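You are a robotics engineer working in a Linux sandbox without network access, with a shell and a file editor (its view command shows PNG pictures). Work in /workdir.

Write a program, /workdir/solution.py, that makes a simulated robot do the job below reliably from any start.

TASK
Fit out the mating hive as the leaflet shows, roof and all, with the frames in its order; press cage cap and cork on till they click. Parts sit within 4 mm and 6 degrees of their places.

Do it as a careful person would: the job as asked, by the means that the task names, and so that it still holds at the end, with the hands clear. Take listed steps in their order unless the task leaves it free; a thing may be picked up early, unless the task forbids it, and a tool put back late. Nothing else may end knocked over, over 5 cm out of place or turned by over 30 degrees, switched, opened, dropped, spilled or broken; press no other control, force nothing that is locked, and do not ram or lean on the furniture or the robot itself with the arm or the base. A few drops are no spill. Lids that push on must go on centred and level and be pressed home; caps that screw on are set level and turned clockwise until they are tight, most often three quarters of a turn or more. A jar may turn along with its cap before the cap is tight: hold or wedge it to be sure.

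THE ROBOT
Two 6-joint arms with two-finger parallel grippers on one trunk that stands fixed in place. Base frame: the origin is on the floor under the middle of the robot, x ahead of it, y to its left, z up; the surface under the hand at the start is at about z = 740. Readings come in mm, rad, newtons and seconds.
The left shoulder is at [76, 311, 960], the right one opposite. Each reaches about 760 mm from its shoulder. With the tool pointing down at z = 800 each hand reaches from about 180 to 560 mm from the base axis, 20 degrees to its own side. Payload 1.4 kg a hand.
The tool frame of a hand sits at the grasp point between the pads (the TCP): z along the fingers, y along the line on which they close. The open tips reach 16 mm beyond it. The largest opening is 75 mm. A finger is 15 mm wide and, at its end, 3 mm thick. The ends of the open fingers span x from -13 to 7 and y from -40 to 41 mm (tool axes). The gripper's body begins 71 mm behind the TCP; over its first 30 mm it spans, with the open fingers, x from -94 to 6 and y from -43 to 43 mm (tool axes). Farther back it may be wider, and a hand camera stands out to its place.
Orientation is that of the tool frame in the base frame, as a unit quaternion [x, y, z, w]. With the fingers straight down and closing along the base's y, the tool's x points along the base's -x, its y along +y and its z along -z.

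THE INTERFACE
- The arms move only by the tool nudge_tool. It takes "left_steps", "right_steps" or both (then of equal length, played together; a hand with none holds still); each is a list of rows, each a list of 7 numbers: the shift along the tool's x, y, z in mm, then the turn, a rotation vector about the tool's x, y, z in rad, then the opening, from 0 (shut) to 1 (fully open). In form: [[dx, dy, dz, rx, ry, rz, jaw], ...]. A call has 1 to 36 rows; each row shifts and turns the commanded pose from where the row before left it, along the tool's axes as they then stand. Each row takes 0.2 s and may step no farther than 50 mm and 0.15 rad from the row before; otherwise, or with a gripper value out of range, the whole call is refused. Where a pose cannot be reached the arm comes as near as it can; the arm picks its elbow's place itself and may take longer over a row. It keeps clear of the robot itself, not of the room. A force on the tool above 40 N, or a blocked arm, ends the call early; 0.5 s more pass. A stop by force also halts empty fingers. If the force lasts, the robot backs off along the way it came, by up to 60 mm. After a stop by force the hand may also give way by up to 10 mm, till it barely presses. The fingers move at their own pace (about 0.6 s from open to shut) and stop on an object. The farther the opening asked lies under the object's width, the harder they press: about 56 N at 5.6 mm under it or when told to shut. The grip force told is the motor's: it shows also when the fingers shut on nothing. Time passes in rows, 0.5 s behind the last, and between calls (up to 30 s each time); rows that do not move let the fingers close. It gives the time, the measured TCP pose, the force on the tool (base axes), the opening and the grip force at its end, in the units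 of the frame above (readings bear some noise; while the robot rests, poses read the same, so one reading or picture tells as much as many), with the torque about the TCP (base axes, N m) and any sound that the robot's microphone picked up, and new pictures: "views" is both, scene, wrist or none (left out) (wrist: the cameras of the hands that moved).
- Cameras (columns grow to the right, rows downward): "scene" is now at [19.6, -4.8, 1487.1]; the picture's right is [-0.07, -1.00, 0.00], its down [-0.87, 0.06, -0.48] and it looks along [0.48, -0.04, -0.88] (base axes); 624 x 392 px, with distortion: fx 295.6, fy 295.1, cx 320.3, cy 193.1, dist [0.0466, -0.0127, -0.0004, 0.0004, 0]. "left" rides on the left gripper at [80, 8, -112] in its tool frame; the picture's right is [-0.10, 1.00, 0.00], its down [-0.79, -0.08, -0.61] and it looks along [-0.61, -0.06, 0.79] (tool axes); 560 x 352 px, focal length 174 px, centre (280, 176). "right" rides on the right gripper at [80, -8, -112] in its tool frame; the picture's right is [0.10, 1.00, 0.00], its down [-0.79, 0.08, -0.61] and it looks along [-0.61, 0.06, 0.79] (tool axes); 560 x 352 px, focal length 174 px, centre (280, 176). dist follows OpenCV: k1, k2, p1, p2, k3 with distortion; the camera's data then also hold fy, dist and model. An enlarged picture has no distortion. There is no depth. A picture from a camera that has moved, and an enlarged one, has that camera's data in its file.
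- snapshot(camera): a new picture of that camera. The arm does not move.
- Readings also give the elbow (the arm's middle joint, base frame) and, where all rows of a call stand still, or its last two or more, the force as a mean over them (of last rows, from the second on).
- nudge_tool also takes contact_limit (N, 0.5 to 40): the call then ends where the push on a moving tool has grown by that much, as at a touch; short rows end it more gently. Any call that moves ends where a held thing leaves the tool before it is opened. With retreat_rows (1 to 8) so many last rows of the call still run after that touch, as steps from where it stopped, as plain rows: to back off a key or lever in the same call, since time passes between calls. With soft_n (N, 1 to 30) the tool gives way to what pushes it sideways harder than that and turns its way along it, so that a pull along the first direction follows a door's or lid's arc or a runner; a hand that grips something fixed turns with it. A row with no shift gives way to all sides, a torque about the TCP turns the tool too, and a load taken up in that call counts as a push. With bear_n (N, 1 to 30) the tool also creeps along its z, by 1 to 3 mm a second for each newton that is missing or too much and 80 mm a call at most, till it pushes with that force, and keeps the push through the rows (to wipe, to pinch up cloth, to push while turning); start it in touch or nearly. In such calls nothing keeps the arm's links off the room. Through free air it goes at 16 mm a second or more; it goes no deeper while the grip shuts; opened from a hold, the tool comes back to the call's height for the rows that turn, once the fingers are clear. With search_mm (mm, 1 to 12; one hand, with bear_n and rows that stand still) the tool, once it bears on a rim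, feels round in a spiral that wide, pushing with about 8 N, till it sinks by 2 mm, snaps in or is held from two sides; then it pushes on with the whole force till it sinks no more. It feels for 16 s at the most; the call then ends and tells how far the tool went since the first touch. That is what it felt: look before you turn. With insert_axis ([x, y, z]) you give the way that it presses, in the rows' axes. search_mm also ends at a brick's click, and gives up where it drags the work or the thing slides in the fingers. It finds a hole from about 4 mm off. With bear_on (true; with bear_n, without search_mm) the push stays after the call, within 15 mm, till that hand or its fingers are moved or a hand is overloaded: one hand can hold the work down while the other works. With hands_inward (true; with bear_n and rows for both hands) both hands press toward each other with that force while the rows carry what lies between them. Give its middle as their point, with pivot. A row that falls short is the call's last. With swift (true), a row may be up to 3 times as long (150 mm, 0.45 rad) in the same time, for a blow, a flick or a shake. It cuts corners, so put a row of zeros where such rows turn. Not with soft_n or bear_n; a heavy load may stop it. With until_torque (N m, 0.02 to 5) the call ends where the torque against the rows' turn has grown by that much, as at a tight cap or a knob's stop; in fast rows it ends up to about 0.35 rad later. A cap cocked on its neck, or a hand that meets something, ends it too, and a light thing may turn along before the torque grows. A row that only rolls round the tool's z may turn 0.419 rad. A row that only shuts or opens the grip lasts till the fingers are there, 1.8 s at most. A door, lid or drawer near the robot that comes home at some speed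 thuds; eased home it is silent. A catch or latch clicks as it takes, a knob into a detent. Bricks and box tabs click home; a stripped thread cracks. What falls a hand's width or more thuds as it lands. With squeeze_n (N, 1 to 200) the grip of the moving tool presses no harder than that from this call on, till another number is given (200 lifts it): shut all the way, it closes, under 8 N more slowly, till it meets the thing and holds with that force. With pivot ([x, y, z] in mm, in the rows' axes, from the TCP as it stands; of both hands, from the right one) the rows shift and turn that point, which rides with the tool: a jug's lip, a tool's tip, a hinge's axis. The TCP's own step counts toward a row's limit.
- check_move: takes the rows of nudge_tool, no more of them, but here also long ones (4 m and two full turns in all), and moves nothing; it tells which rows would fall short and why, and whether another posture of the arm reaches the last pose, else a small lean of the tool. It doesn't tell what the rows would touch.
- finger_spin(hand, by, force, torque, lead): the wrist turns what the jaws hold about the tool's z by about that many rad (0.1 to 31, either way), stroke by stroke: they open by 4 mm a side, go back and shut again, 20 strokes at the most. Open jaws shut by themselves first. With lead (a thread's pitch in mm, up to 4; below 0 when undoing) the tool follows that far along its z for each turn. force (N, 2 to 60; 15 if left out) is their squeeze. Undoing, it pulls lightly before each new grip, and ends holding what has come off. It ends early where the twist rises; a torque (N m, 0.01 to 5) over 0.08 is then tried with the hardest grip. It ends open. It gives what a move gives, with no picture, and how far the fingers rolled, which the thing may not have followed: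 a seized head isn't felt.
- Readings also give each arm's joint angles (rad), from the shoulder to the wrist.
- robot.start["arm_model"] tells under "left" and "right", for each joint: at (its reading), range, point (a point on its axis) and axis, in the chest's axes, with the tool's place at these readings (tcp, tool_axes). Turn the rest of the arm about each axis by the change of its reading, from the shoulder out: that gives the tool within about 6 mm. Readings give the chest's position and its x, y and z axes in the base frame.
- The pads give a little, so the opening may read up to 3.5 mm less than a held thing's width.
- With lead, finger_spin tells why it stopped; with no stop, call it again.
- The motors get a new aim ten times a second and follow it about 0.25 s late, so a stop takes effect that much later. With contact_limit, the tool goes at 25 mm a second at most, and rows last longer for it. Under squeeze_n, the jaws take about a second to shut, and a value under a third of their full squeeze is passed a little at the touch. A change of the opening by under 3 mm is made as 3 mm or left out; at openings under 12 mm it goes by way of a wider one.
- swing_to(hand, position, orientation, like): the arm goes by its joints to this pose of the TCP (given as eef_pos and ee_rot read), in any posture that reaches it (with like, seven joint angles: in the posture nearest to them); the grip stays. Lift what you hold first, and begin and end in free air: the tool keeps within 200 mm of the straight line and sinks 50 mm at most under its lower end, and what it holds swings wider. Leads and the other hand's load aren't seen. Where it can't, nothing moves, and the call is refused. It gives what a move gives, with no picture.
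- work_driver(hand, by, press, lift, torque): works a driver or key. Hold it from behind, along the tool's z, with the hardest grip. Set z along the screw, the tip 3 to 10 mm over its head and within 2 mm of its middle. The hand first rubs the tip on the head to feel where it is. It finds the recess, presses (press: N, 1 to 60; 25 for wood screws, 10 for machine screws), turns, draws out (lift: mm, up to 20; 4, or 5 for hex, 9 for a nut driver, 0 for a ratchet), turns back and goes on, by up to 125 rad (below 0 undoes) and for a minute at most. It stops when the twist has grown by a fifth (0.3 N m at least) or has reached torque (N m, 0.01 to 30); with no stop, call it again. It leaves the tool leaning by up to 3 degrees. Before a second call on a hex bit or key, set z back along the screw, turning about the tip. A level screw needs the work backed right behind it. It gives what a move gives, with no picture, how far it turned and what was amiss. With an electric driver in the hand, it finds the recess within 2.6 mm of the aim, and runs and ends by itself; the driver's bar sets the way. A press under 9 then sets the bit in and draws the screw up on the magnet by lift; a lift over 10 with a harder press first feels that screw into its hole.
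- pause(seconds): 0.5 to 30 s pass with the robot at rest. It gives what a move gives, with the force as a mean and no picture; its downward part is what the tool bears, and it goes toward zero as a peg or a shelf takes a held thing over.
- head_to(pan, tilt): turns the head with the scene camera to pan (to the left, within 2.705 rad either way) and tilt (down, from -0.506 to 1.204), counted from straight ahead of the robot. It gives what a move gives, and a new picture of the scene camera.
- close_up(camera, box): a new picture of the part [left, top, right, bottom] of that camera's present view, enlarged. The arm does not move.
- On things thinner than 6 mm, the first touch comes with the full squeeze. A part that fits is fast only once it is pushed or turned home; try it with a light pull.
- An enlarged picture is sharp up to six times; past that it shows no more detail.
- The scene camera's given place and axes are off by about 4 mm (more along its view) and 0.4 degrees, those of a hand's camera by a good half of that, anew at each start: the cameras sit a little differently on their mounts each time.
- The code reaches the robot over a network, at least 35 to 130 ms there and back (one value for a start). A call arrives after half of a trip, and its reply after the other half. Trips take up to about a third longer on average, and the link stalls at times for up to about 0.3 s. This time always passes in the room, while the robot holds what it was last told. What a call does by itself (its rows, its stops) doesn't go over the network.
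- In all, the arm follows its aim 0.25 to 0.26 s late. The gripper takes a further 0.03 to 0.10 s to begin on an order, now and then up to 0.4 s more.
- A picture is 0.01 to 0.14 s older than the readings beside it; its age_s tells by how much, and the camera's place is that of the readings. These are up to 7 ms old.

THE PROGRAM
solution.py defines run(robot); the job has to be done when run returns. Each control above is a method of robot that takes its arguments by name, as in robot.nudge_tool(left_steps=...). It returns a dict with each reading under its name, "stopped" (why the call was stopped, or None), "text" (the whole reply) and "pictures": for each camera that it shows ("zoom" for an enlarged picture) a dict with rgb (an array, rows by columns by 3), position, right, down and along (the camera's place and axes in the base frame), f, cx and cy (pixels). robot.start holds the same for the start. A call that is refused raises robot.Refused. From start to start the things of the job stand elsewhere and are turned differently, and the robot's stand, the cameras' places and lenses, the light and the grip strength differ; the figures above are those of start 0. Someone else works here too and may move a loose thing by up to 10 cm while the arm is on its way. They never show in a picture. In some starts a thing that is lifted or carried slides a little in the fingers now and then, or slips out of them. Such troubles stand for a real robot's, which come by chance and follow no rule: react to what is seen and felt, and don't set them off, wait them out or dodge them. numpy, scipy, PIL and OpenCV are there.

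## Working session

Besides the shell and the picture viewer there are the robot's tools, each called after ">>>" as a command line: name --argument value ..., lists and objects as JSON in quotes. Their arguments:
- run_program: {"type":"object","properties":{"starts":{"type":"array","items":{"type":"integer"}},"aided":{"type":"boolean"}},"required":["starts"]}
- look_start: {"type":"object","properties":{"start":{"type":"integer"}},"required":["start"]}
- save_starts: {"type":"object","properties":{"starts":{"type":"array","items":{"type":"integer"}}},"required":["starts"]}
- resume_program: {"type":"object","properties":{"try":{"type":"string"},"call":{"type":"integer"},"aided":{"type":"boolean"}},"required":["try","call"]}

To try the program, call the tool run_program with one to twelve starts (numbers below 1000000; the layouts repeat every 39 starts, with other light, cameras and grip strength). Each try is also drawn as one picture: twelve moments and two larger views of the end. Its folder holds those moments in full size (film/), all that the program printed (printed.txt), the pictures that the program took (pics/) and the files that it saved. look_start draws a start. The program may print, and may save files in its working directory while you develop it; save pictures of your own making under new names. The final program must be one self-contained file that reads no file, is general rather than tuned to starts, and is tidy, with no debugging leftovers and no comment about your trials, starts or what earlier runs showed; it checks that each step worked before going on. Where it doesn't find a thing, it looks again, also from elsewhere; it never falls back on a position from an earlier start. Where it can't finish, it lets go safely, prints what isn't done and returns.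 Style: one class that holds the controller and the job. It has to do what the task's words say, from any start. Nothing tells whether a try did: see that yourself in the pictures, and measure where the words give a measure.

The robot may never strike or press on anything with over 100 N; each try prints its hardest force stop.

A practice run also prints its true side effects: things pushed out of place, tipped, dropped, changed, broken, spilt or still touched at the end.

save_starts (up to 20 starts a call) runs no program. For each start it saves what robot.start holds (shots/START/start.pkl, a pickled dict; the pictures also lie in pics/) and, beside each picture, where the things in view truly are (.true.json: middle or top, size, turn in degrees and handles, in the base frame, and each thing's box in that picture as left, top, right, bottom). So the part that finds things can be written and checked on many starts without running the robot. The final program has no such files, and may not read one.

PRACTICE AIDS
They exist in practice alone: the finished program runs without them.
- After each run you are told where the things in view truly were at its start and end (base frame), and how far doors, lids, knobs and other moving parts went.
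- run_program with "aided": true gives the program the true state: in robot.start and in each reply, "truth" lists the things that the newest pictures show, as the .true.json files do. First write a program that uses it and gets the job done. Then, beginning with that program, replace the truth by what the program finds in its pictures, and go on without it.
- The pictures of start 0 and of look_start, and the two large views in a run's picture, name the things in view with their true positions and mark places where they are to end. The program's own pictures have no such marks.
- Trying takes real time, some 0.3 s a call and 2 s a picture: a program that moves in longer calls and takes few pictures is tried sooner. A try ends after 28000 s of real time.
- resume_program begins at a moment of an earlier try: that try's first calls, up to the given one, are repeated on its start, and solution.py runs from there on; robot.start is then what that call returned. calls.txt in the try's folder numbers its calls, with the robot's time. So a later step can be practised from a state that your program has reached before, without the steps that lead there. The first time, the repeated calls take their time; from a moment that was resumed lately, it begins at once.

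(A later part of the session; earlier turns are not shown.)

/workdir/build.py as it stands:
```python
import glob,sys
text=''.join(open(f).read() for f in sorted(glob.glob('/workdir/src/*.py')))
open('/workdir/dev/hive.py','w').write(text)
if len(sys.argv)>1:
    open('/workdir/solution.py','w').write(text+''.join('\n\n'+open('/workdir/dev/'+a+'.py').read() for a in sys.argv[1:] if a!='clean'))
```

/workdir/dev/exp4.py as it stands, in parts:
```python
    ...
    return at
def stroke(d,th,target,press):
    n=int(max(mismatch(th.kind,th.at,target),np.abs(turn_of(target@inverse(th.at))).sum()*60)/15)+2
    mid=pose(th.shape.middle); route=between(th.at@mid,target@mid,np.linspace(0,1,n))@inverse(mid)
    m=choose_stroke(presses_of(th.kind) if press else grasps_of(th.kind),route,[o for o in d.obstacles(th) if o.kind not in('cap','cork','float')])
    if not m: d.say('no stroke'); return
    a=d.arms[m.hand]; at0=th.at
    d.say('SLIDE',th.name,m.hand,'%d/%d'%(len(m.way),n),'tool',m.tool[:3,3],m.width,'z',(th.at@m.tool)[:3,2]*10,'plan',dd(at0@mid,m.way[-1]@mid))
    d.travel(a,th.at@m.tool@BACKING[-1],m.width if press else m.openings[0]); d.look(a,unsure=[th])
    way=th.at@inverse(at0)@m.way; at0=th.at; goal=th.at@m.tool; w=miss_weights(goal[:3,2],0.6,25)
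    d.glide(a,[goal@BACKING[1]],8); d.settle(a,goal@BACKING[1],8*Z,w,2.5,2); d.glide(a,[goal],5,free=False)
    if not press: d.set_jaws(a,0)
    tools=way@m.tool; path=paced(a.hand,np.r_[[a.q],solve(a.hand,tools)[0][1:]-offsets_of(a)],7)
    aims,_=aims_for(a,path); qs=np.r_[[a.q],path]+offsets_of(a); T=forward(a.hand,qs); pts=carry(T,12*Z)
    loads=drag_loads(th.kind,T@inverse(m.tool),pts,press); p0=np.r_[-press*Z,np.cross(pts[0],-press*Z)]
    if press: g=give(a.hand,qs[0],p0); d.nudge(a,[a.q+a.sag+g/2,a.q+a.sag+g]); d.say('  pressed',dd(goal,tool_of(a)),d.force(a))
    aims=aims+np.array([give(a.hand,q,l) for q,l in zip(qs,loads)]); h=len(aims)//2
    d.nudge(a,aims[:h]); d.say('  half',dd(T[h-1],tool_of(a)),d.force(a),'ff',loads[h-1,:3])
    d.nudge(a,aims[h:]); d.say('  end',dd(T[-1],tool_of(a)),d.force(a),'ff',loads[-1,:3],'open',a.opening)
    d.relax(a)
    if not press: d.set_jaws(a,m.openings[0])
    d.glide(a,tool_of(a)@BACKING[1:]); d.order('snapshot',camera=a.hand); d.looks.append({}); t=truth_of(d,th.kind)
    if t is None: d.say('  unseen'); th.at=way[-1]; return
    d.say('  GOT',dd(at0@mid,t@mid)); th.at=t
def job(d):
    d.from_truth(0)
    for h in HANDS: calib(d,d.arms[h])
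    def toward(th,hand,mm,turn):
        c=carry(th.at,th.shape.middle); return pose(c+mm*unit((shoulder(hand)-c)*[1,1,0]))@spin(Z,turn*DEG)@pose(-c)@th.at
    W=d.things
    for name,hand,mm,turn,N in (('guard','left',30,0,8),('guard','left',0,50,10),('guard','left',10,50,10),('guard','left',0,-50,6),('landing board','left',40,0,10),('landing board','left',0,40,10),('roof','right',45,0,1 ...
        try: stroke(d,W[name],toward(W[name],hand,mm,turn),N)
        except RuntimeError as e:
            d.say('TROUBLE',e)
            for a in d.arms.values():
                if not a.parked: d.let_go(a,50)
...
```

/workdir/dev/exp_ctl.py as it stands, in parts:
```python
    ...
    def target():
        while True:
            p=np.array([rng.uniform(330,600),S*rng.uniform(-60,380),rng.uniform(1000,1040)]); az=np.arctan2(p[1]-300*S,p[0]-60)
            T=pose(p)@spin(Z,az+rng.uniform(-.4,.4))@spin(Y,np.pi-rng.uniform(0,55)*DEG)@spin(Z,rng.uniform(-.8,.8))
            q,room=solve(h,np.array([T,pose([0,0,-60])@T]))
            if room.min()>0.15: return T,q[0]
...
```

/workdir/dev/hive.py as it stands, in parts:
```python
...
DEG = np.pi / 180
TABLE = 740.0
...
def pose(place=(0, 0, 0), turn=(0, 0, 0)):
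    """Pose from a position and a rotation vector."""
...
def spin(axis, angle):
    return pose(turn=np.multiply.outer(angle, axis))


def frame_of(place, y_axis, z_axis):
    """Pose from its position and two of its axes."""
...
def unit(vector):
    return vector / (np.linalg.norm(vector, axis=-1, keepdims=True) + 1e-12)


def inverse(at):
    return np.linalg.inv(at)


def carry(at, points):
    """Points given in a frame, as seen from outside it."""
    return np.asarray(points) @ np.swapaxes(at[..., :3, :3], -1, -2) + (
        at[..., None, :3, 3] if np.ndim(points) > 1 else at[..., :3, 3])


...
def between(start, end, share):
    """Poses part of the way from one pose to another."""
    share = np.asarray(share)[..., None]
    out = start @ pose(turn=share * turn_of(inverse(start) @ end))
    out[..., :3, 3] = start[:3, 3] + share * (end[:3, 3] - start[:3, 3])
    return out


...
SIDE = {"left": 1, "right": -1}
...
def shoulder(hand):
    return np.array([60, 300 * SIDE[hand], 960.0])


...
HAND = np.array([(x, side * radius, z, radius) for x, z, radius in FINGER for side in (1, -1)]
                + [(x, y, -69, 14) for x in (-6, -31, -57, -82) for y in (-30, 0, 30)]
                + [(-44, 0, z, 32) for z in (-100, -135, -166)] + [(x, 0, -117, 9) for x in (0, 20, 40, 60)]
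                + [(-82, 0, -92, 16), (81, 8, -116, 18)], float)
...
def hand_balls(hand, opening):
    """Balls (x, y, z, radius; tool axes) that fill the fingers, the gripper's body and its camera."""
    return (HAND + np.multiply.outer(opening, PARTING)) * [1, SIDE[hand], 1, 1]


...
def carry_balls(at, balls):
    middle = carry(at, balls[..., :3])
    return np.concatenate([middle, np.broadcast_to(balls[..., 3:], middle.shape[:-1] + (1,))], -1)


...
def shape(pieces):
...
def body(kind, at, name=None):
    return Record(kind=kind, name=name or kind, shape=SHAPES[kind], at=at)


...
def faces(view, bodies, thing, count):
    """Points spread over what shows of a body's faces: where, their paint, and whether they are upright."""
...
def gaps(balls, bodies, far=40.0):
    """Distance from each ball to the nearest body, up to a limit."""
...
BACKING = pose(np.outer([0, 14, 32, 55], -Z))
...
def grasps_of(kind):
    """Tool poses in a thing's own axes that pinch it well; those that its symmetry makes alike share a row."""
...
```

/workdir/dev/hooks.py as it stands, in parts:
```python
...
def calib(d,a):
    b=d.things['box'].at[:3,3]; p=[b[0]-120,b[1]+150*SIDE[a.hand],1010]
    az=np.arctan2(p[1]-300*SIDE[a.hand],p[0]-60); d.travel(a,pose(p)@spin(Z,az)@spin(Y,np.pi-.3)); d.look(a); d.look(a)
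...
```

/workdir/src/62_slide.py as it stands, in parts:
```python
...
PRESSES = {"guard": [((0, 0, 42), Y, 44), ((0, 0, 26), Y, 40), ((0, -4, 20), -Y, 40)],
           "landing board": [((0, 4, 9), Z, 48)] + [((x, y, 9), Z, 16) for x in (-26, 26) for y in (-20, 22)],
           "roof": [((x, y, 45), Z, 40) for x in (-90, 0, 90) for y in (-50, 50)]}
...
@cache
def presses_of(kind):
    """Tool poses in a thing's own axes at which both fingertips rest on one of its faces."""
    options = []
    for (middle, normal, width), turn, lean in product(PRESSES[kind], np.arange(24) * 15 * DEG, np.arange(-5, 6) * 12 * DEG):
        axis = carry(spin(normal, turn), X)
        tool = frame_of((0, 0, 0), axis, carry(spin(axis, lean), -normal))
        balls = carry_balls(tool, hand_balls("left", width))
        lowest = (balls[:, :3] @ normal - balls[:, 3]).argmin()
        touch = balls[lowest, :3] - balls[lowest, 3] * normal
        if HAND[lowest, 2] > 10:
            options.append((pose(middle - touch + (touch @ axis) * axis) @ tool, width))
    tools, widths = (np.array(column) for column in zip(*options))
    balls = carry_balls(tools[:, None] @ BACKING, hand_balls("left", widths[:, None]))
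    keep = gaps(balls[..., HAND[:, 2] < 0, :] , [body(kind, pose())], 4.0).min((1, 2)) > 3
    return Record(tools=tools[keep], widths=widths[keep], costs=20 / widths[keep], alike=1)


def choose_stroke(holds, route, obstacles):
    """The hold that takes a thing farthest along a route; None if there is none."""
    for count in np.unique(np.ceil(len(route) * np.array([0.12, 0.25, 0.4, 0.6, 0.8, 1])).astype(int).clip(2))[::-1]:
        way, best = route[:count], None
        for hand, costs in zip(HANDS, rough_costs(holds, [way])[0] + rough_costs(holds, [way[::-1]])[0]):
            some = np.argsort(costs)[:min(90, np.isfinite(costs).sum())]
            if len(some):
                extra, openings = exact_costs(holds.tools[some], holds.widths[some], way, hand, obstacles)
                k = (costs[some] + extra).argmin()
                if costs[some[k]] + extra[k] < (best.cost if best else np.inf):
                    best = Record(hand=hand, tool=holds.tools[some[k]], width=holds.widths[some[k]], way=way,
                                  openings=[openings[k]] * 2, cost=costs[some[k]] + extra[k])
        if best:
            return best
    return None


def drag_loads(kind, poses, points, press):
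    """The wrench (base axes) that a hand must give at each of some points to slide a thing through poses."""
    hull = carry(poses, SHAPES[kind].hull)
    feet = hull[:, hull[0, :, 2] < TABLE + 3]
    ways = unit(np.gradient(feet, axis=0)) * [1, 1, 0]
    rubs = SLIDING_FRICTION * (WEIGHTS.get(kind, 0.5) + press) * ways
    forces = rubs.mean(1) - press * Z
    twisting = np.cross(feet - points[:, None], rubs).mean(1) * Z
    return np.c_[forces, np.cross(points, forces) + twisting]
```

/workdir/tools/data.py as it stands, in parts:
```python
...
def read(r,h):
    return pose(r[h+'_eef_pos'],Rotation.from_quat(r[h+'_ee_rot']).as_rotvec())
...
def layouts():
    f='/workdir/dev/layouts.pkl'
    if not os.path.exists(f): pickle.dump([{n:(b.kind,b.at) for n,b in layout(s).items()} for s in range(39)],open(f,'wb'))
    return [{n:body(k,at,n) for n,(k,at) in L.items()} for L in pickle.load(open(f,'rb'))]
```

```bash
cd /workdir && python3 - <<'E'
s=open('src/62_slide.py').read()
a=s.index('@cache\ndef presses_of'); b=s.index('def choose_stroke')
s=s[:a]+'''@cache
def presses_of(kind, both):
    """Tool poses in a thing's own axes at which both fingertips, or the shut fingers, rest on one of its faces."""
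    found = []
    for middle, normal, spacing in PRESSES[kind]:
        turn, lean, roll = np.array(list(product(range(0, 360, 15), range(0, 80, 11), range(0, 360, 180 if both else 30)))).T * DEG
        tools = frame_of((0, 0, 0), X, -normal) @ spin(Z, turn) @ spin(Y, lean) @ spin(Z, roll)
        balls = carry_balls(tools, hand_balls("left", both * spacing))
        lowest = (balls[..., :3] @ normal - balls[..., 3]).argmin(1)
        touch = carry(tools, 14.5 * Z)
        sunk = (balls[..., :3] @ normal - balls[..., 3]).min(1) - touch @ normal
        tools = pose(middle - touch - np.outer(sunk, normal)) @ tools
        balls = carry_balls(tools[:, None] @ BACKING, hand_balls("left", both * spacing)[HAND[:, 2] < -5])
        keep = (HAND[lowest, 2] > 10) & (gaps(balls, [body(kind, pose())], 4.0).min((1, 2)) > 2)
        found += [(tool, both * spacing, 50 / spacing) for tool in tools[keep]]
    tools, widths, costs = (np.array(column) for column in zip(*found))
    return Record(tools=tools, widths=widths, costs=costs, alike=1)


'''+s[b:]
s=s.replace("hull[0, :, 2] < TABLE + 3]","hull[0, :, 2] < hull[0, :, 2].min() + 4]")
open('src/62_slide.py','w').write(s)
s=open('dev/hooks.py').read()
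s=s.replace("p=[b[0]-120,b[1]+150*SIDE[a.hand],1010]","p=[min(b[0]-120,380),b[1]*.5+150*SIDE[a.hand],1010]")
open('dev/hooks.py','w').write(s)
s=open('dev/exp4.py').read()
s=s.replace("def stroke(d,th,target,press):","def stroke(d,th,target,press,both):").replace("presses_of(th.kind) if","presses_of(th.kind,both) if")
a=s.index("    for name,hand"); b=s.index("        except")
s=s[:a]+"""    for name,hand,mm,turn,N,both in TESTS:
        try: stroke(d,W[name],toward(W[name],hand,mm,turn),N,both)
"""+s[b:]
s="TESTS=[('guard','left',45,0,8,0),('guard','left',0,40,8,0),('guard','left',0,50,10,1),('guard','left',20,-50,6,1),('landing board','left',30,0,10,0),('landing board','left',0,40,10,1),('roof','right',45,0,18,0),('box','left',0,-40,0,0),('box','left',40,0,0,0)]\n"+s
open('dev/exp4.py','w').write(s)
E
python3 build.py hooks exp4; cat > tools/s1.py <<'E'
from data import *
exec(open('/workdir/dev/exp4.py').read().split('\n')[0])
Ls=layouts()
for s in map(int,sys.argv[1:]):
    W=Ls[s]; line=''
    for name,hand,mm,turn,N,both in TESTS:
        th=W[name]; c=carry(th.at,th.shape.middle); target=pose(c+mm*unit((shoulder(hand)-c)*[1,1,0]))@spin(Z,turn*DEG)@pose(-c)@th.at
        mid=pose(th.shape.middle); route=between(th.at@mid,target@mid,np.linspace(0,1,6))@inverse(mid); t=time.time()
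        m=choose_stroke(presses_of(th.kind,both) if N else grasps_of(th.kind),route,[o for o in W.values() if o is not th and o.kind not in('cap','cork','float')])
        line+=' %s:%s'%(name[:4],'%s%d/%.0f'%(m.hand[0],len(m.way),m.cost) if m else '--')+'(%.1f)'%(time.time()-t)
        if m: th.at=m.way[-1]
    print(s,line)
E
python3 tools/s1.py 0 4 27 28 23 30 15 1 7 6
```

```text
0  guar:l6/3(0.3) guar:l6/3(0.1) guar:--(0.0) guar:--(0.0) land:l6/3(0.3) land:l6/9(0.1) roof:r6/3(0.3) box:l6/1(1.9) box:r6/1(0.0)
4  guar:l6/3(0.1) guar:l6/3(0.1) guar:l2/7(0.0) guar:l6/7(0.0) land:l6/3(0.1) land:l6/7(0.0) roof:r6/3(0.1) box:l6/2(0.0) box:l6/2(0.0)
27  guar:l6/2(0.1) guar:l6/2(0.1) guar:l6/2(0.1) guar:l6/2(0.0) land:l6/2(0.2) land:l6/7(0.0) roof:r6/3(0.1) box:r6/2(0.0) box:r6/2(0.0)
28  guar:l6/8(0.0) guar:l6/3(0.1) guar:l6/8(0.0) guar:l6/8(0.0) land:l6/2(0.1) land:l3/8(0.2) roof:r6/3(0.1) box:r6/2(0.0) box:l6/2(0.0)
23  guar:l6/3(0.1) guar:l6/3(0.1) guar:l4/8(0.0) guar:l6/9(0.0) land:l6/2(0.2) land:l6/2(0.1) roof:r6/3(0.1) box:r6/1(0.0) box:l6/1(0.0)
30  guar:l6/3(0.1) guar:l6/3(0.1) guar:l6/9(0.0) guar:--(0.0) land:l6/2(0.2) land:l6/8(0.1) roof:r6/3(0.1) box:l6/1(0.0) box:l6/1(0.0)
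15  guar:l6/3(0.1) guar:l6/3(0.1) guar:l2/4(0.0) guar:l6/4(0.0) land:l6/2(0.2) land:l5/7(0.2) roof:r6/3(0.1) box:r6/1(0.1) box:l6/1(0.1)
1  guar:--(1.1) guar:--(0.6) guar:--(0.0) guar:--(0.0) land:--(1.6) land:--(0.0) roof:r6/3(0.1) box:r6/1(0.0) box:r6/1(0.0)
7  guar:l6/5(0.1) guar:l6/6(0.1) guar:--(0.0) guar:--(0.0) land:l6/2(0.2) land:l5/8(0.1) roof:r6/3(0.1) box:r6/1(0.0) box:r6/1(0.0)
6  guar:--(0.1) guar:--(0.1) guar:--(0.0) guar:--(0.0) land:l6/6(0.2) land:--(0.1) roof:r6/3(0.1) box:r6/1(0.0) box:r6/1(0.0)
```

```bash
cd /workdir && ls && wc -l src/*.py dev/*.py tools/* && cat build.py && cat src/00* src/10* src/20* 2>/dev/null
```

```text
build.py
dev
pics
runs
shots
solution.py
src
start0
tools
view
    93 src/10_geometry.py
    88 src/20_arm.py
   124 src/30_shapes.py
   228 src/40_fit.py
   155 src/50_find.py
   241 src/60_plan.py
    57 src/62_slide.py
    40 src/65_steps.py
   120 src/68_control.py
   114 src/70_robot.py
    59 src/72_look.py
    53 src/75_handle.py
    18 dev/exp1.py
    43 dev/exp2.py
    19 dev/exp3.py
    43 dev/exp4.py
    59 dev/exp_ctl.py
    21 dev/exp_probe.py
  1372 dev/hive.py
    57 dev/hooks.py
   113 dev/kin.py
    41 dev/parts.py
   108 dev/vis.py
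    42 tools/bundle.py
    65 tools/data.py
    27 tools/fr.py
     8 tools/fr2.py
    35 tools/fr3.py
    12 tools/fr4.py
    16 tools/g1.py
     3 tools/lg.sh
    17 tools/looks.py
    37 tools/meas.py
    16 tools/mont.py
    15 tools/p1.py
    11 tools/p2.py
    16 tools/p3.py
    21 tools/pr.py
    12 tools/s1.py
     7 tools/stiff.py
    11 tools/sum.py
    16 tools/sum2.py
    11 tools/t1.py
    15 tools/t2.py
    29 tools/t3.py
     9 tools/t4.py
    22 tools/t5.py
    26 tools/t6.py
    16 tools/t7.py
  3781 total
import glob,sys
text=''.join(open(f).read() for f in sorted(glob.glob('/workdir/src/*.py')))
open('/workdir/dev/hive.py','w').write(text)
if len(sys.argv)>1:
    open('/workdir/solution.py','w').write(text+''.join('\n\n'+open('/workdir/dev/'+a+'.py').read() for a in sys.argv[1:] if a!='clean'))
"""Fits out a mating hive with two arms.

Every part is known by its shape. The cameras find the shapes, a planner picks grasps and paths
that keep clear of them, and each step is checked in pictures before the next one begins.
Lengths are in mm, angles in rad, poses are 4x4 matrices (often stacked).
"""
from functools import cache
from itertools import product
from types import SimpleNamespace as Record

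import cv2
import numpy as np
from scipy.linalg import expm
from scipy.spatial import ConvexHull
from scipy.spatial.transform import Rotation

X, Y, Z = np.eye(3)
DEG = np.pi / 180
TABLE = 740.0


# ---------------------------------------------------------------- poses

def pose(place=(0, 0, 0), turn=(0, 0, 0)):
    """Pose from a position and a rotation vector."""
    place, turn = np.broadcast_arrays(np.asarray(place, float), np.asarray(turn, float))
    out = np.zeros(place.shape[:-1] + (4, 4))
    out[..., :3, :3] = Rotation.from_rotvec(turn.reshape(-1, 3).copy()).as_matrix().reshape(place.shape + (3,))
    out[..., :3, 3] = place
    out[..., 3, 3] = 1
    return out


def spin(axis, angle):
    return pose(turn=np.multiply.outer(angle, axis))


def frame_of(place, y_axis, z_axis):
    """Pose from its position and two of its axes."""
    z_axis = unit(z_axis)
    x_axis = unit(np.cross(y_axis, z_axis))
    out = pose(place)
    out[:3, :3] = np.c_[x_axis, np.cross(z_axis, x_axis), z_axis]
    return out


def unit(vector):
    return vector / (np.linalg.norm(vector, axis=-1, keepdims=True) + 1e-12)


def inverse(at):
    return np.linalg.inv(at)


def carry(at, points):
    """Points given in a frame, as seen from outside it."""
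    return np.asarray(points) @ np.swapaxes(at[..., :3, :3], -1, -2) + (
        at[..., None, :3, 3] if np.ndim(points) > 1 else at[..., :3, 3])


def turn_of(at):
    return Rotation.from_matrix(at[..., :3, :3]).as_rotvec()


def heading(at):
    return np.arctan2(at[..., 1, 0], at[..., 0, 0])


def wrap(angle):
    return (angle + np.pi) % (2 * np.pi) - np.pi


def between(start, end, share):
    """Poses part of the way from one pose to another."""
    share = np.asarray(share)[..., None]
    out = start @ pose(turn=share * turn_of(inverse(start) @ end))
    out[..., :3, 3] = start[:3, 3] + share * (end[:3, 3] - start[:3, 3])
    return out


def freedoms(at, spreads):
    """Twists (base axes, as columns) for shifts along and turns about a frame's axes, each of its spread."""
    axes = at[:3, :3]
    twists = np.block([[axes, np.cross(at[:3, 3], axes.T).T], [np.zeros((3, 3)), axes]]) * spreads
    return twists[:, np.asarray(spreads) > 0]


def motion(twist):
    rate = np.zeros((4, 4))
    rate[:3, :3], rate[:3, 3] = np.cross(twist[3:], np.eye(3)).T, twist[:3]
    return expm(rate)


# ---------------------------------------------------------------- the arms

SIDE = {"left": 1, "right": -1}
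OTHER = {"left": "right", "right": "left"}
UPPER_ARM, FOREARM, WRIST_LINK, ELBOW_CRANK = 264.0, 252.25, 74.0, 0.24
WRIST_TO_TCP = np.array([44, 0, 166.3])
JOINT_LOW = np.array([-2.5, -1.536, 0.035, -1.536, -1.536, -2.059])
JOINT_HIGH = np.array([2.5, 2.059, 3.054, 1.536, 1.536, 2.059])
FULL_OPENING = 75.0


def shoulder(hand):
    return np.array([60, 300 * SIDE[hand], 960.0])


def arm_points(hand, q):
    """Shoulder, elbow and the two wrist joints for joint angles (yaw, shoulder, elbow, pitch, lean, roll)."""
    upper = np.pi / 2 - q[..., 1]
    slopes = np.stack([0 * upper, upper, upper + ELBOW_CRANK - q[..., 2], upper - q[..., 2] - q[..., 3]], -1)
    lengths = np.array([20, UPPER_ARM, FOREARM, WRIST_LINK])
    out, up = np.cumsum(lengths * np.cos(slopes), -1), np.cumsum(lengths * np.sin(slopes), -1)
    return shoulder(hand) + np.stack([out * np.cos(q[..., :1]), out * np.sin(q[..., :1]), up], -1)


def forward(hand, q):
    """Tool pose for joint angles."""
    at = (spin(Z, q[..., 0]) @ spin(Y, q[..., 1] + q[..., 2] + q[..., 3] - np.pi) @ spin(X, q[..., 4])
          @ spin(Y, np.pi) @ spin(Z, q[..., 5]))
    at[..., :3, 3] = arm_points(hand, q)[..., 3, :] + at[..., :3, :3] @ WRIST_TO_TCP
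    return at


def solve(hand, at):
    """Joint angles for a tool pose, and the room (rad) they leave to the nearest limit; below 0 if out of reach."""
    axes = at[..., :3, :3]
    wrist = at[..., :3, 3] - axes @ WRIST_TO_TCP - shoulder(hand)
    yaw = np.arctan2(wrist[..., 1], wrist[..., 0])
    cos, sin = np.cos(yaw)[..., None], np.sin(yaw)[..., None]
    ahead, aside = cos * axes[..., 0, :] + sin * axes[..., 1, :], cos * axes[..., 1, :] - sin * axes[..., 0, :]
    slope = np.arctan2(axes[..., 2, 2], ahead[..., 2])
    out = np.hypot(wrist[..., 0], wrist[..., 1]) - 20 - WRIST_LINK * np.cos(slope)
    up = wrist[..., 2] - WRIST_LINK * np.sin(slope)
    stretch = (out ** 2 + up ** 2 - UPPER_ARM ** 2 - FOREARM ** 2) / (2 * UPPER_ARM * FOREARM)
    bend = np.arccos(stretch.clip(-1, 1))
    upper = np.arctan2(up, out) + np.arctan2(FOREARM * np.sin(bend), UPPER_ARM + FOREARM * np.cos(bend))
    q = np.stack([yaw, np.pi / 2 - upper, bend + ELBOW_CRANK, wrap(upper - bend - ELBOW_CRANK - slope),
                  np.arcsin(aside[..., 2].clip(-1, 1)), np.arctan2(aside[..., 0], aside[..., 1])], -1)
    return q, np.minimum(np.minimum(q - JOINT_LOW, JOINT_HIGH - q).min(-1), 1.2 * (1 - stretch))


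def joint_twists(hand, q):
    """The twist (base axes, as columns) that each joint gives the tool."""
    at, (base, elbow, pitch, wrist) = forward(hand, q), arm_points(hand, q)
    aside = np.array([-np.sin(q[0]), np.cos(q[0]), 0])
    axes = np.array([Z, aside, aside, aside, np.cross(aside, unit(pitch - wrist)), at[:3, 2]])
    return np.c_[np.cross([shoulder(hand), base, elbow, pitch, wrist, wrist], axes), axes].T


FINGER = [(x, z, radius) for z, radius, xs in (
    (14.5, 1.5, (4.5, 0, -4.5)), (7, 2, (4, -4, -13)), (-1, 2.7, (3.5, -5, -14, -22)), (-10, 4.2, (2, -9, -20, -30)),
    (-21, 6.8, (0, -13, -26, -39)), (-33, 9.5, (-3, -20, -37, -54)), (-48, 12, (-5, -24, -44, -64, -84))) for x in xs]
HAND = np.array([(x, side * radius, z, radius) for x, z, radius in FINGER for side in (1, -1)]
                + [(x, y, -69, 14) for x in (-6, -31, -57, -82) for y in (-30, 0, 30)]
                + [(-44, 0, z, 32) for z in (-100, -135, -166)] + [(x, 0, -117, 9) for x in (0, 20, 40, 60)]
                + [(-82, 0, -92, 16), (81, 8, -116, 18)], float)
PARTING = np.outer(np.r_[[0.5, -0.5] * len(FINGER), np.zeros(len(HAND) - 2 * len(FINGER))], [0, 1, 0, 0])


def hand_balls(hand, opening):
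    """Balls (x, y, z, radius; tool axes) that fill the fingers, the gripper's body and its camera."""
    return (HAND + np.multiply.outer(opening, PARTING)) * [1, SIDE[hand], 1, 1]


def arm_balls(hand, q):
    """Balls (base frame) that fill the links from the shoulder to the wrist."""
    points = arm_points(hand, q)
    along = [(0, 0.3, 42), (0, 0.55, 42), (0, 0.8, 42), (0, 1, 48), (1, 0.2, 45), (1, 0.4, 42), (1, 0.6, 40),
             (1, 0.8, 38), (1, 1, 42), (2, 0.6, 38)]
    link, share, radius = (np.array(column) for column in zip(*along))
    middle = points[..., link, :] + share[:, None] * (points[..., link + 1, :] - points[..., link, :])
    return np.concatenate([middle, np.broadcast_to(radius[:, None], middle.shape[:-1] + (1,))], -1)


def carry_balls(at, balls):
    middle = carry(at, balls[..., :3])
    return np.concatenate([middle, np.broadcast_to(balls[..., 3:], middle.shape[:-1] + (1,))], -1)
```

```bash
cd /workdir && cat src/30* src/40*
```

```text
# ---------------------------------------------------------------- shapes of the things
# A shape is a list of convex pieces. Its origin lies in the middle of its foot.

# Lightness and two hues of a face that looks up, counted from the table's; then how much each varies.
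COLOURS = {
    "table": (0, 0, 0, 0.22, 0.035, 0.04), "yellow": (0.45, -0.18, 0.13, 0.33, 0.05, 0.09),
    "wood": (0.46, -0.075, -0.035, 0.2, 0.03, 0.035), "ply": (0.46, -0.14, -0.1, 0.22, 0.035, 0.04),
    "oak": (0.22, -0.03, 0.01, 0.25, 0.04, 0.05), "dark": (-0.45, 0.01, -0.1, 0.3, 0.07, 0.08),
    "comb": (-0.5, 0, 0.15, 0.4, 0.1, 0.12), "green": (0, -0.8, -0.25, 0.4, 0.2, 0.07),
    "white": (0.7, -0.28, -0.29, 0.33, 0.04, 0.05), "red": (-0.1, 0.75, -0.02, 0.25, 0.17, 0.12),
    "cork": (0.39, -0.07, -0.03, 0.15, 0.025, 0.03), "steel": (0.45, -0.26, -0.27, 0.42, 0.08, 0.09),
    "zinc": (0.32, -0.32, -0.33, 0.25, 0.04, 0.05), "paper": (0.7, -0.26, -0.26, 0.3, 0.04, 0.05),
    "lemon": (0.53, -0.15, 0.41, 0.15, 0.04, 0.1), "orange": (0.18, 0.45, 0.34, 0.15, 0.07, 0.1),
    "brown": (-0.39, 0.05, -0.05, 0.2, 0.05, 0.06)}
SIDE_SHADE = np.array([-0.45, 0.07, 0.09])
PAINT = {name: number for number, name in enumerate(COLOURS)}


def piece(corners, colour):
    corners = np.array(corners, float)
    equations = ConvexHull(corners).equations
    planes = equations[np.unique(equations.round(4) + 0.0, axis=0, return_index=True)[1]]
    touches = np.abs(corners @ planes[:, :3].T + planes[:, 3]) < 0.01
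    edges = [(corners[i], corners[j], *planes[touches[i] & touches[j], :3][:2])
             for i in range(len(corners)) for j in range(i) if (touches[i] & touches[j]).sum() > 1]
    low, high = corners.min(0), corners.max(0)
    return Record(corners=corners, planes=planes, edges=np.array(edges), paint=PAINT[colour],
                  middle=(low + high) / 2, half=(high - low) / 2, round=len(corners) > 8)


def block(xs, ys, zs, colour):
    return [piece(list(product(*[(-v, v) if np.isscalar(v) else v for v in (xs, ys)], zs)), colour)]


def pair(xs, ys, zs, colour, axis):
    """A block and its mirror image across an axis."""
    first = block(xs, ys, zs, colour)
    return first + [piece(first[0].corners * (1 - 2 * axis), colour)]


def drum(rings, colour):
    angles = np.arange(20) * 18 * DEG
    return [piece([(r * np.cos(a), r * np.sin(a), z) for z, r in rings for a in angles], colour)]


def sheet(xs, ys, zs, hole_xs, hole_ys, colour):
    """A board with a square hole."""
    return (block((xs[0], hole_xs[0]), ys, zs, colour) + block((hole_xs[1], xs[1]), ys, zs, colour)
            + block(hole_xs, (ys[0], hole_ys[0]), zs, colour) + block(hole_xs, (hole_ys[1], ys[1]), zs, colour))


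def comb_frame(label):
    return (block(9.5, 73, (84, 94), "wood") + block(9.5, 53, (0, 8), "wood") + block(7, 53, (8, 84), "comb")
            + pair(9.5, (53, 59), (0, 84), "wood", Y) + block(9, 34.5, (94, 94.1), label))


def shape(pieces):
    corners = np.concatenate([p.corners for p in pieces])
    low, high = corners.min(0), corners.max(0)
    return Record(pieces=pieces, edges=np.concatenate([p.edges for p in pieces]),
                  hull=corners[ConvexHull(corners).vertices], middle=(low + high) / 2, half=(high - low) / 2,
                  middles=np.array([p.middle for p in pieces]), halves=np.array([p.half for p in pieces]),
                  round=np.array([p.round for p in pieces]))


TEETH = [(x - 5.5, x + 5.5) for x in -97.7 + 35.1 * np.arange(5)] + [(101, 104.6)]
CAGE_SLOT, CORK_HOLE, PLY = (-27.0, -37.4), (75.6, 41.5), 4.7

SHAPES = {name: shape(pieces) for name, pieces in {
    "box": (block(119, 80, (16, 28), "yellow") + block(46, 80, (0, 6), "oak")
            + pair((46, 119), 80, (0, 16), "yellow", X) + pair((104.6, 119), 80, (28, 135), "yellow", X)
            + pair(104.6, (74.5, 80), (121, 135), "yellow", Y) + block(104.6, (65.5, 80), (28, 121), "yellow")
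            + block(104.6, (-80, -65.5), (39, 121), "yellow") + pair((30, 104.6), (-80, -65.5), (28, 39), "yellow", X)
            + pair((34, 48), (-89, -86.5), (19, 62.5), "oak", X) + pair((41.4, 48), (-86.5, -80), (19, 62.5), "oak", X)
            + [tooth for xs in TEETH for tooth in pair(xs, (65.8, 74.5), (121, 129), "steel", Y)]),
    "guard": block(40, (-4, 0), (0, 56), "steel") + block(4, (-26, -4), (38, 56), "steel"),
    "landing board": block(45, 39.5, (0, 9), "wood") + block(7, (-37, -23), (9, 26), "wood"),
    "foundation frame": comb_frame("lemon"),
    "brood frame": comb_frame("brown"),
    "honey frame": comb_frame("orange"),
    "feeder": (pair((19.5, 23), 58, (0, 94), "green", X) + pair(19.5, (54.5, 58), (0, 94), "green", Y)
               + pair(23, (58, 73), (84, 94), "green", Y) + block(19.5, 54.5, (0, 3), "green")),
    "float": block(17, 52, (0, 4), "oak") + drum([(4, 5.7), (84, 5.7)], "wood"),
    "crown board": (pair(119, (72.5, 80), (PLY, 30), "wood", Y) + pair((111.5, 119), 72.5, (PLY, 30), "wood", X)
                    + block(111.5, 5.5, (PLY, 28), "wood")
                    + sheet((-119, 119), (-80, 0), (0, PLY), CAGE_SLOT[0] + np.array([-6.5, 6.5]),
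                            CAGE_SLOT[1] + np.array([-17.8, 17.8]), "ply")
                    + sheet((-119, 119), (0, 80), (0, PLY), CORK_HOLE[0] + np.array([-12.5, 12.5]),
                            CORK_HOLE[1] + np.array([-12.5, 12.5]), "ply")),
    "cage": block(6, 17, (0, 56), "white") + block(9, 20, (56, 65), "white") + drum([(65, 5.7), (73, 5.7)], "white"),
    "cap": drum([(0, 9.5), (12, 9.5)], "red"),
    "cork": drum([(0, 12), (10, 12)], "cork") + drum([(10, 17.8), (24, 17.8)], "cork"),
    "roof": (block(129, 90, (0, 42), "yellow") + block(129.5, 90.5, (42, 45), "zinc")
             + block(59, 8.5, (45, 66), "wood")),
    "rack": (block(125, 74, (0, 6), "dark") + pair(125, (63, 74), (84, 94), "dark", Y)
             + pair((115, 125), (63, 74), (6, 84), "dark", X) + pair((115, 125), (-74, -63), (6, 84), "dark", X)),
    "parts block": block(50, 45, (0, 24), "dark"),
    "leaflet": block(210, 1, (0, 297), "paper"),
    "robot": (block((-200, 196), 416, (872, 888), "dark") + pair((-20, 140), (220, 380), (888, 1000), "dark", Y)
              + block((-80, 70), 70, (888, 1600), "dark")),
}.items()}


SYMMETRY = {"box": 1, "guard": 1, "landing board": 1, "crown board": 1, "leaflet": 1, "cap": 24, "cork": 24}


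def likenesses(kind):
    """The turns about its own upright axis that leave a thing as it was."""
    count = SYMMETRY.get(kind, 2)
    return spin(Z, np.arange(count) * 2 * np.pi / count)


def resting(kind, turn, height=TABLE):
    """A thing turned in a way and set down on a level."""
    at = pose(turn=np.array(turn) * DEG)
    at[:3, 3] = -carry(at, SHAPES[kind].middle) * [1, 1, 0]
    at[2, 3] = height - carry(at, SHAPES[kind].hull)[:, 2].min()
    return at


def body(kind, at, name=None):
    return Record(kind=kind, name=name or kind, shape=SHAPES[kind], at=at)


# ---------------------------------------------------------------- fitting shapes to pictures

TONES = np.array([[0.33, 0.45, 0.22], [1.0, -1.0, 0.0], [0.25, 0.35, -0.6]])  # from the logs of red, green, blue
TABLE_TONE = np.array([4.55, 0.32, 0.34])
PAINT_TONES, PAINT_SPREADS = np.split(np.array(list(COLOURS.values())), 2, axis=1)


def tones(colours):
    return np.log(colours.clip(0) + 8) @ TONES.T


def tone_of(paint, normal):
    return PAINT_TONES[paint] + (1 - normal[..., 2:].clip(0)) * SIDE_SHADE


def camera_pose(picture):
    return frame_of(picture["position"], np.array(picture["down"]), np.array(picture["along"]))


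def view_of(picture, at, blind=()):
    """A picture from a camera pose; blind lists the balls that hide parts of it."""
    blind = np.reshape(blind, (-1, 4))
    return Record(at=at, f=picture["f"], centre=np.array([picture["cx"], picture["cy"]]) - 0.5,
                  size=np.array(picture["rgb"].shape[1::-1]), table=TABLE_TONE,
                  blind=blind[np.linalg.norm(blind[:, :3] - at[:3, 3], axis=1) > 65],
                  image=cv2.GaussianBlur(picture["rgb"].astype(np.float32), (0, 0), 0.7))


def balance(view, usual):
    """The table's tone in a view: the commonest one near the usual one."""
    spots = np.array(list(product(np.arange(260, 860, 12), np.arange(-560, 560, 12), [TABLE])))
    seen = tones(sample(view.image, project(view, spots[in_sight(view, spots)])[0]))
    tone = usual
    for _ in range(8):
        weights = np.exp(-0.5 * (((seen - tone) / [0.25, 0.035, 0.035]) ** 2).sum(1))
        tone = (weights @ seen + 40 * usual) / (weights.sum() + 40)
    return tone


def project(view, points):
    """Pixels and depths of points."""
    local = carry(inverse(view.at), points)
    return view.centre + view.f * local[..., :2] / local[..., 2:].clip(1), local[..., 2]


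def sample(image, pixels):
    flat = pixels.reshape(-1, 2).astype(np.float32)
    rows = np.pad(flat, ((0, 1024 - len(flat) % 1024), (0, 0))).reshape(-1, 1024, 2)
    values = cv2.remap(image, rows, None, cv2.INTER_LINEAR, borderMode=cv2.BORDER_REPLICATE)
    return values.reshape(-1, *image.shape[2:])[:len(flat)].reshape(pixels.shape[:-1] + image.shape[2:])


def cast(eye, rays, bodies):
    """What unit rays from an eye meet first: distance, number of the body (-1 for none), paint and normal."""
    count = len(rays)
    far, who, paint, normal = np.full(count, 1e5), np.full(count, -1), np.zeros(count, int), np.tile(Z, (count, 1))
    for number, thing in enumerate(bodies):
        origin, local = carry(inverse(thing.at), eye), rays @ thing.at[:3, :3]
        offsets = thing.shape.middles - origin
        beyond = (offsets ** 2).sum(1) - (thing.shape.halves ** 2).sum(1)
        close = (offsets @ local.T > np.sqrt(beyond.clip(0))[:, None]) | (beyond < 0)[:, None]
        for index in np.flatnonzero(close.any(1)):
            part, which = thing.shape.pieces[index], np.flatnonzero(close[index])
            slope = local[which] @ part.planes[:, :3].T + 1e-12
            cuts = -(part.planes[:, :3] @ origin + part.planes[:, 3]) / slope
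            entries = np.where(slope < 0, cuts, -1e9)
            entry = entries.max(1)
            hit = (entry > 1) & (entry < np.minimum(np.where(slope < 0, 1e9, cuts).min(1), far[which]))
            which = which[hit]
            far[which], who[which], paint[which] = entry[hit], number, part.paint
            normal[which] = part.planes[entries[hit].argmax(1), :3] @ thing.at[:3, :3].T
    return far, who, paint, normal


def in_sight(view, points, border=4):
    """Whether points lie in the picture and behind none of its blind balls."""
    pixels, depth = project(view, points)
    offsets, middles = points - view.at[:3, 3], view.blind[:, :3] - view.at[:3, 3]
    along = unit(offsets) @ middles.T
    hidden = (((middles ** 2).sum(1) - along ** 2 < view.blind[:, 3] ** 2) & (along > 0)
              & (along < np.linalg.norm(offsets, axis=-1, keepdims=True) + view.blind[:, 3]))
    return (depth > 25) & ((pixels > border) & (pixels < view.size - border)).all(-1) & ~hidden.any(-1)


def outline(view, bodies, wanted, points_each=220):
    """Points on those edges of the wanted bodies that should show, with what lies to both sides of each."""
    eye, points, tangents, owners = view.at[:3, 3], [], [], []
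    for number, thing in enumerate(bodies):
        if not any(thing is other for other in wanted):
            continue
        edges = thing.shape.edges
        facing = np.einsum("ek,efk->ef", carry(inverse(thing.at), eye) - edges[:, 0], edges[:, 2:]) > 0
        sharp = (edges[:, 2] * edges[:, 3]).sum(1) < 0.7
        ends = carry(thing.at, edges[(facing.sum(1) == 1) | (facing.all(1) & sharp), :2])
        lengths = np.linalg.norm(np.diff(project(view, ends)[0], axis=1)[:, 0], axis=1).clip(0, 900)
        step = np.clip(lengths.sum() / points_each / 2, 2.5, 14)
        marks, bounds = np.arange(step / 2, lengths.sum(), step), np.cumsum(lengths)
        edge = np.searchsorted(bounds, marks)
        tangent = ends[edge, 1] - ends[edge, 0]
        points.append(ends[edge, 1] - tangent * ((bounds[edge] - marks) / lengths[edge])[:, None])
        tangents.append(tangent)
        owners.append(np.full(len(edge), number))
    keep = in_sight(view, np.concatenate(points))
    points, tangents, owners = (np.concatenate(rows)[keep] for rows in (points, tangents, owners))
    across = unit(np.cross(points - eye, tangents))
    rays = unit(np.r_[points - 0.06 * across, points + 0.06 * across] - eye)
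    far, who, paint, normal = (v.reshape(2, len(points), *v.shape[1:]) for v in cast(eye, rays, bodies))
    keep = ((np.abs(far.min(0) - np.linalg.norm(points - eye, axis=1)) < 1) & (who == owners).any(0)
            & (((normal[0] * normal[1]).sum(1) < 0.85) | (paint[0] != paint[1]) | (np.abs(far[0] - far[1]) > 2)))
    points, across = points[keep], across[keep]
    pixels, depth = project(view, points)
    flat = across @ view.at[:3, :2]
    push = across * (view.f / depth / np.linalg.norm(flat, axis=1))[:, None]
    return Record(points=points, tangents=unit(tangents[keep]), owner=owners[keep], pixels=pixels, across=unit(flat), scale=view.f / depth,
                  slopes=np.c_[push, np.cross(points, push)], paint=paint[:, keep], normal=normal[:, keep])


def edge_weight(marks, before, after, strength):
    """How much a step in tone looks like the edge that the outline expects there."""
    wanted, spreads = tone_of(marks.paint, marks.normal)[:, :, None], PAINT_SPREADS[marks.paint][:, :, None]
    step, seen = wanted[1] - wanted[0], (after - before) * [1, 3, 3]
    misfit = np.log1p((((np.array([before, after]) - wanted) / (spreads + 0.15 * np.abs(step))) ** 2).mean(-1)).sum(0)
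    step = step * [1, 3, 3]
    alike = (seen * step).sum(-1) / (np.linalg.norm(seen, axis=-1) + 0.03) / (np.linalg.norm(step, axis=-1) + 0.15)
    return 1 / (1 + np.exp(4.1 - 8 * strength / (strength + 0.1) + 0.8 * misfit - 1.3 * alike))


def crossings(view, marks, reach):
    """For each outline point the likeliest edges across it within reach: offsets (px) and weights."""
    offsets = np.arange(-reach - 4, reach + 5)
    line = marks.pixels[:, None] + offsets[:, None] * marks.across[:, None]
    aside = marks.across[:, None, ::-1] * [-1.5, 1.5]
    colour = sum(sample(view.image, line + k * aside) for k in (-1, 0, 1)) / 3
    rise = (colour[:, 2:] - colour[:, :-2]) / (cv2.blur(colour, (5, 1))[:, 1:-1] + 8)
    strength = np.linalg.norm(rise @ TONES.T * [1, 1.5, 1.5], axis=2)
    left, middle, right = strength[:, 2:-4], strength[:, 3:-3], strength[:, 4:-2]
    tone = tones(colour) - view.table
    weight = edge_weight(marks, tone[:, 2:-6], tone[:, 6:-2], middle) * ((middle >= left) & (middle > right))
    best = np.argsort(-weight, axis=1)[:, :3 + reach // 10]
    places = offsets[4:-4] + (0.5 * (left - right) / np.minimum(left - 2 * middle + right, -1e-6)).clip(-1, 1)
    return np.take_along_axis(places, best, 1), np.take_along_axis(weight, best, 1)


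def agree(slopes, places, weights, blur, worth, start, guesses):
    """Refines guesses for the unknowns till the outline lies on edges; gives the best and its covariance."""
    def pull(values, width):
        return weights * np.exp(-0.5 * ((places - (values @ slopes.T)[..., None]) / width[:, None]) ** 2)

    def merit(values, width):
        return np.log(0.1 + pull(values, width).sum(-1)) @ worth - 0.5 * ((start + values) ** 2).sum(-1)

    spread = np.sqrt(np.mean(((guesses - guesses[0]) @ slopes.T) ** 2))
    wide = np.clip(spread / 4, 2, 7)
    values = guesses[np.argsort(-merit(guesses, np.hypot(blur, wide)))[:12]]
    values[-1] = guesses[0]
    for extra in wide * np.array([1, 0.85, 0.7, 0.55, 0.4, 0.3, 0.2, 0.1, 0, 0, 0]):
        width = np.hypot(blur, extra)
        pulls = pull(values, width)
        share = worth / width ** 2 / (0.1 + pulls.sum(-1))
        stiffness = (slopes.T * (share * pulls.sum(-1))[:, None]) @ slopes + np.eye(len(start))
        values = np.linalg.solve(stiffness, (share * (pulls * places).sum(-1) @ slopes - start)[..., None])[..., 0]
    best = merit(values, blur).argmax()
    return values[best], np.linalg.inv(stiffness[best]), pull(values[best], 1.5 * blur).max(-1)


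def fit(views, bodies, wanted, play, rounds=3):
    """Moves bodies and cameras till the wanted bodies' outlines lie on the edges in the views.

    play lists what may move together, and by which twists (one standard deviation each).
    Gives the amounts of these twists, their covariance, and for each wanted body's name how well it
    is borne out (0 to 1) and by how many points.
    """
    count = sum(twists.shape[1] for _, twists in play)
    movers, column = {}, 0
    for members, twists in play:
        for member in members:
            moves = movers.setdefault(id(member), (member, member.at, np.zeros((6, count))))[2]
            moves[:, column:column + twists.shape[1]] = twists
        column += twists.shape[1]

    def moves_of(member):
        return movers[id(member)][2] if id(member) in movers else np.zeros((6, count))

    body_moves = np.array([moves_of(thing) for thing in bodies])
    amounts, covariance, dice = np.zeros(count), np.eye(count), np.random.default_rng(0)
    owners = support = np.zeros(0)
    for stage in range(rounds if wanted else 0):
        rows = []
        for view in views:
            marks = outline(view, bodies, wanted, 220 if stage else 110)
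            if len(marks.points):
                slopes = np.einsum("nt,ntk->nk", marks.slopes, body_moves[marks.owner] - moves_of(view))
                spread = np.percentile(np.linalg.norm(slopes, axis=1), 90)
                rows.append((view, marks, slopes, np.clip(2.2 * spread / 4 ** stage, 6, 70)))
        if not rows:
            break
        reach = int(max(row[3] for row in rows))
        places, weights = (np.concatenate(column) for column in zip(*[crossings(v, m, reach) for v, m, _, _ in rows]))
        slopes, owners = np.concatenate([row[2] for row in rows]), np.concatenate([row[1].owner for row in rows])
        blur = np.hypot(0.7, 0.4 * np.concatenate([row[1].scale for row in rows]))
        guesses = dice.normal(size=((700, 60, 12)[min(stage, 2)], count)) / 4 ** stage
        guesses[0] = 0
        step, covariance, support = agree(slopes.astype(np.float32), places.astype(np.float32), weights, blur,
                                          np.full(len(blur), 0.25), amounts, guesses.astype(np.float32))
        amounts = amounts + step
        for member, start, moves in movers.values():
            member.at = motion(moves @ amounts) @ start
    borne = {thing.name: (support[owners == n].sum() / max((owners == n).sum(), 1), int((owners == n).sum()))
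             for n, thing in enumerate(bodies) if any(thing is other for other in wanted)}
    return Record(amounts=amounts, covariance=covariance, borne=borne)


def stitch(pictures):
    """One picture from enlarged parts of the same view."""
    f = np.mean([p["f"] for p in pictures])
    low = np.min([-f / p["f"] * np.array([p["cx"], p["cy"]]) for p in pictures], axis=0)
    high = np.max([f / p["f"] * (np.array(p["rgb"].shape[1::-1]) - [p["cx"], p["cy"]]) for p in pictures], axis=0)
    size = tuple(int(v) for v in high - low)
    total, weights = np.zeros((*size[::-1], 3), np.float32), np.full((*size[::-1], 1), 1e-9, np.float32)
    for p in pictures:
        k = f / p["f"]
        warp = np.array([[k, 0, k * (0.5 - p["cx"]) - low[0] - 0.5], [0, k, k * (0.5 - p["cy"]) - low[1] - 0.5]])
        weight = cv2.warpAffine(np.ones(p["rgb"].shape[:2], np.float32), warp, size, borderValue=1e-6)[..., None]
        total += weight * cv2.warpAffine(p["rgb"], warp, size, flags=cv2.INTER_CUBIC, borderMode=cv2.BORDER_REPLICATE)
        weights += weight
    return {**pictures[0], "rgb": total / weights, "f": f, "cx": -low[0], "cy": -low[1]}
```

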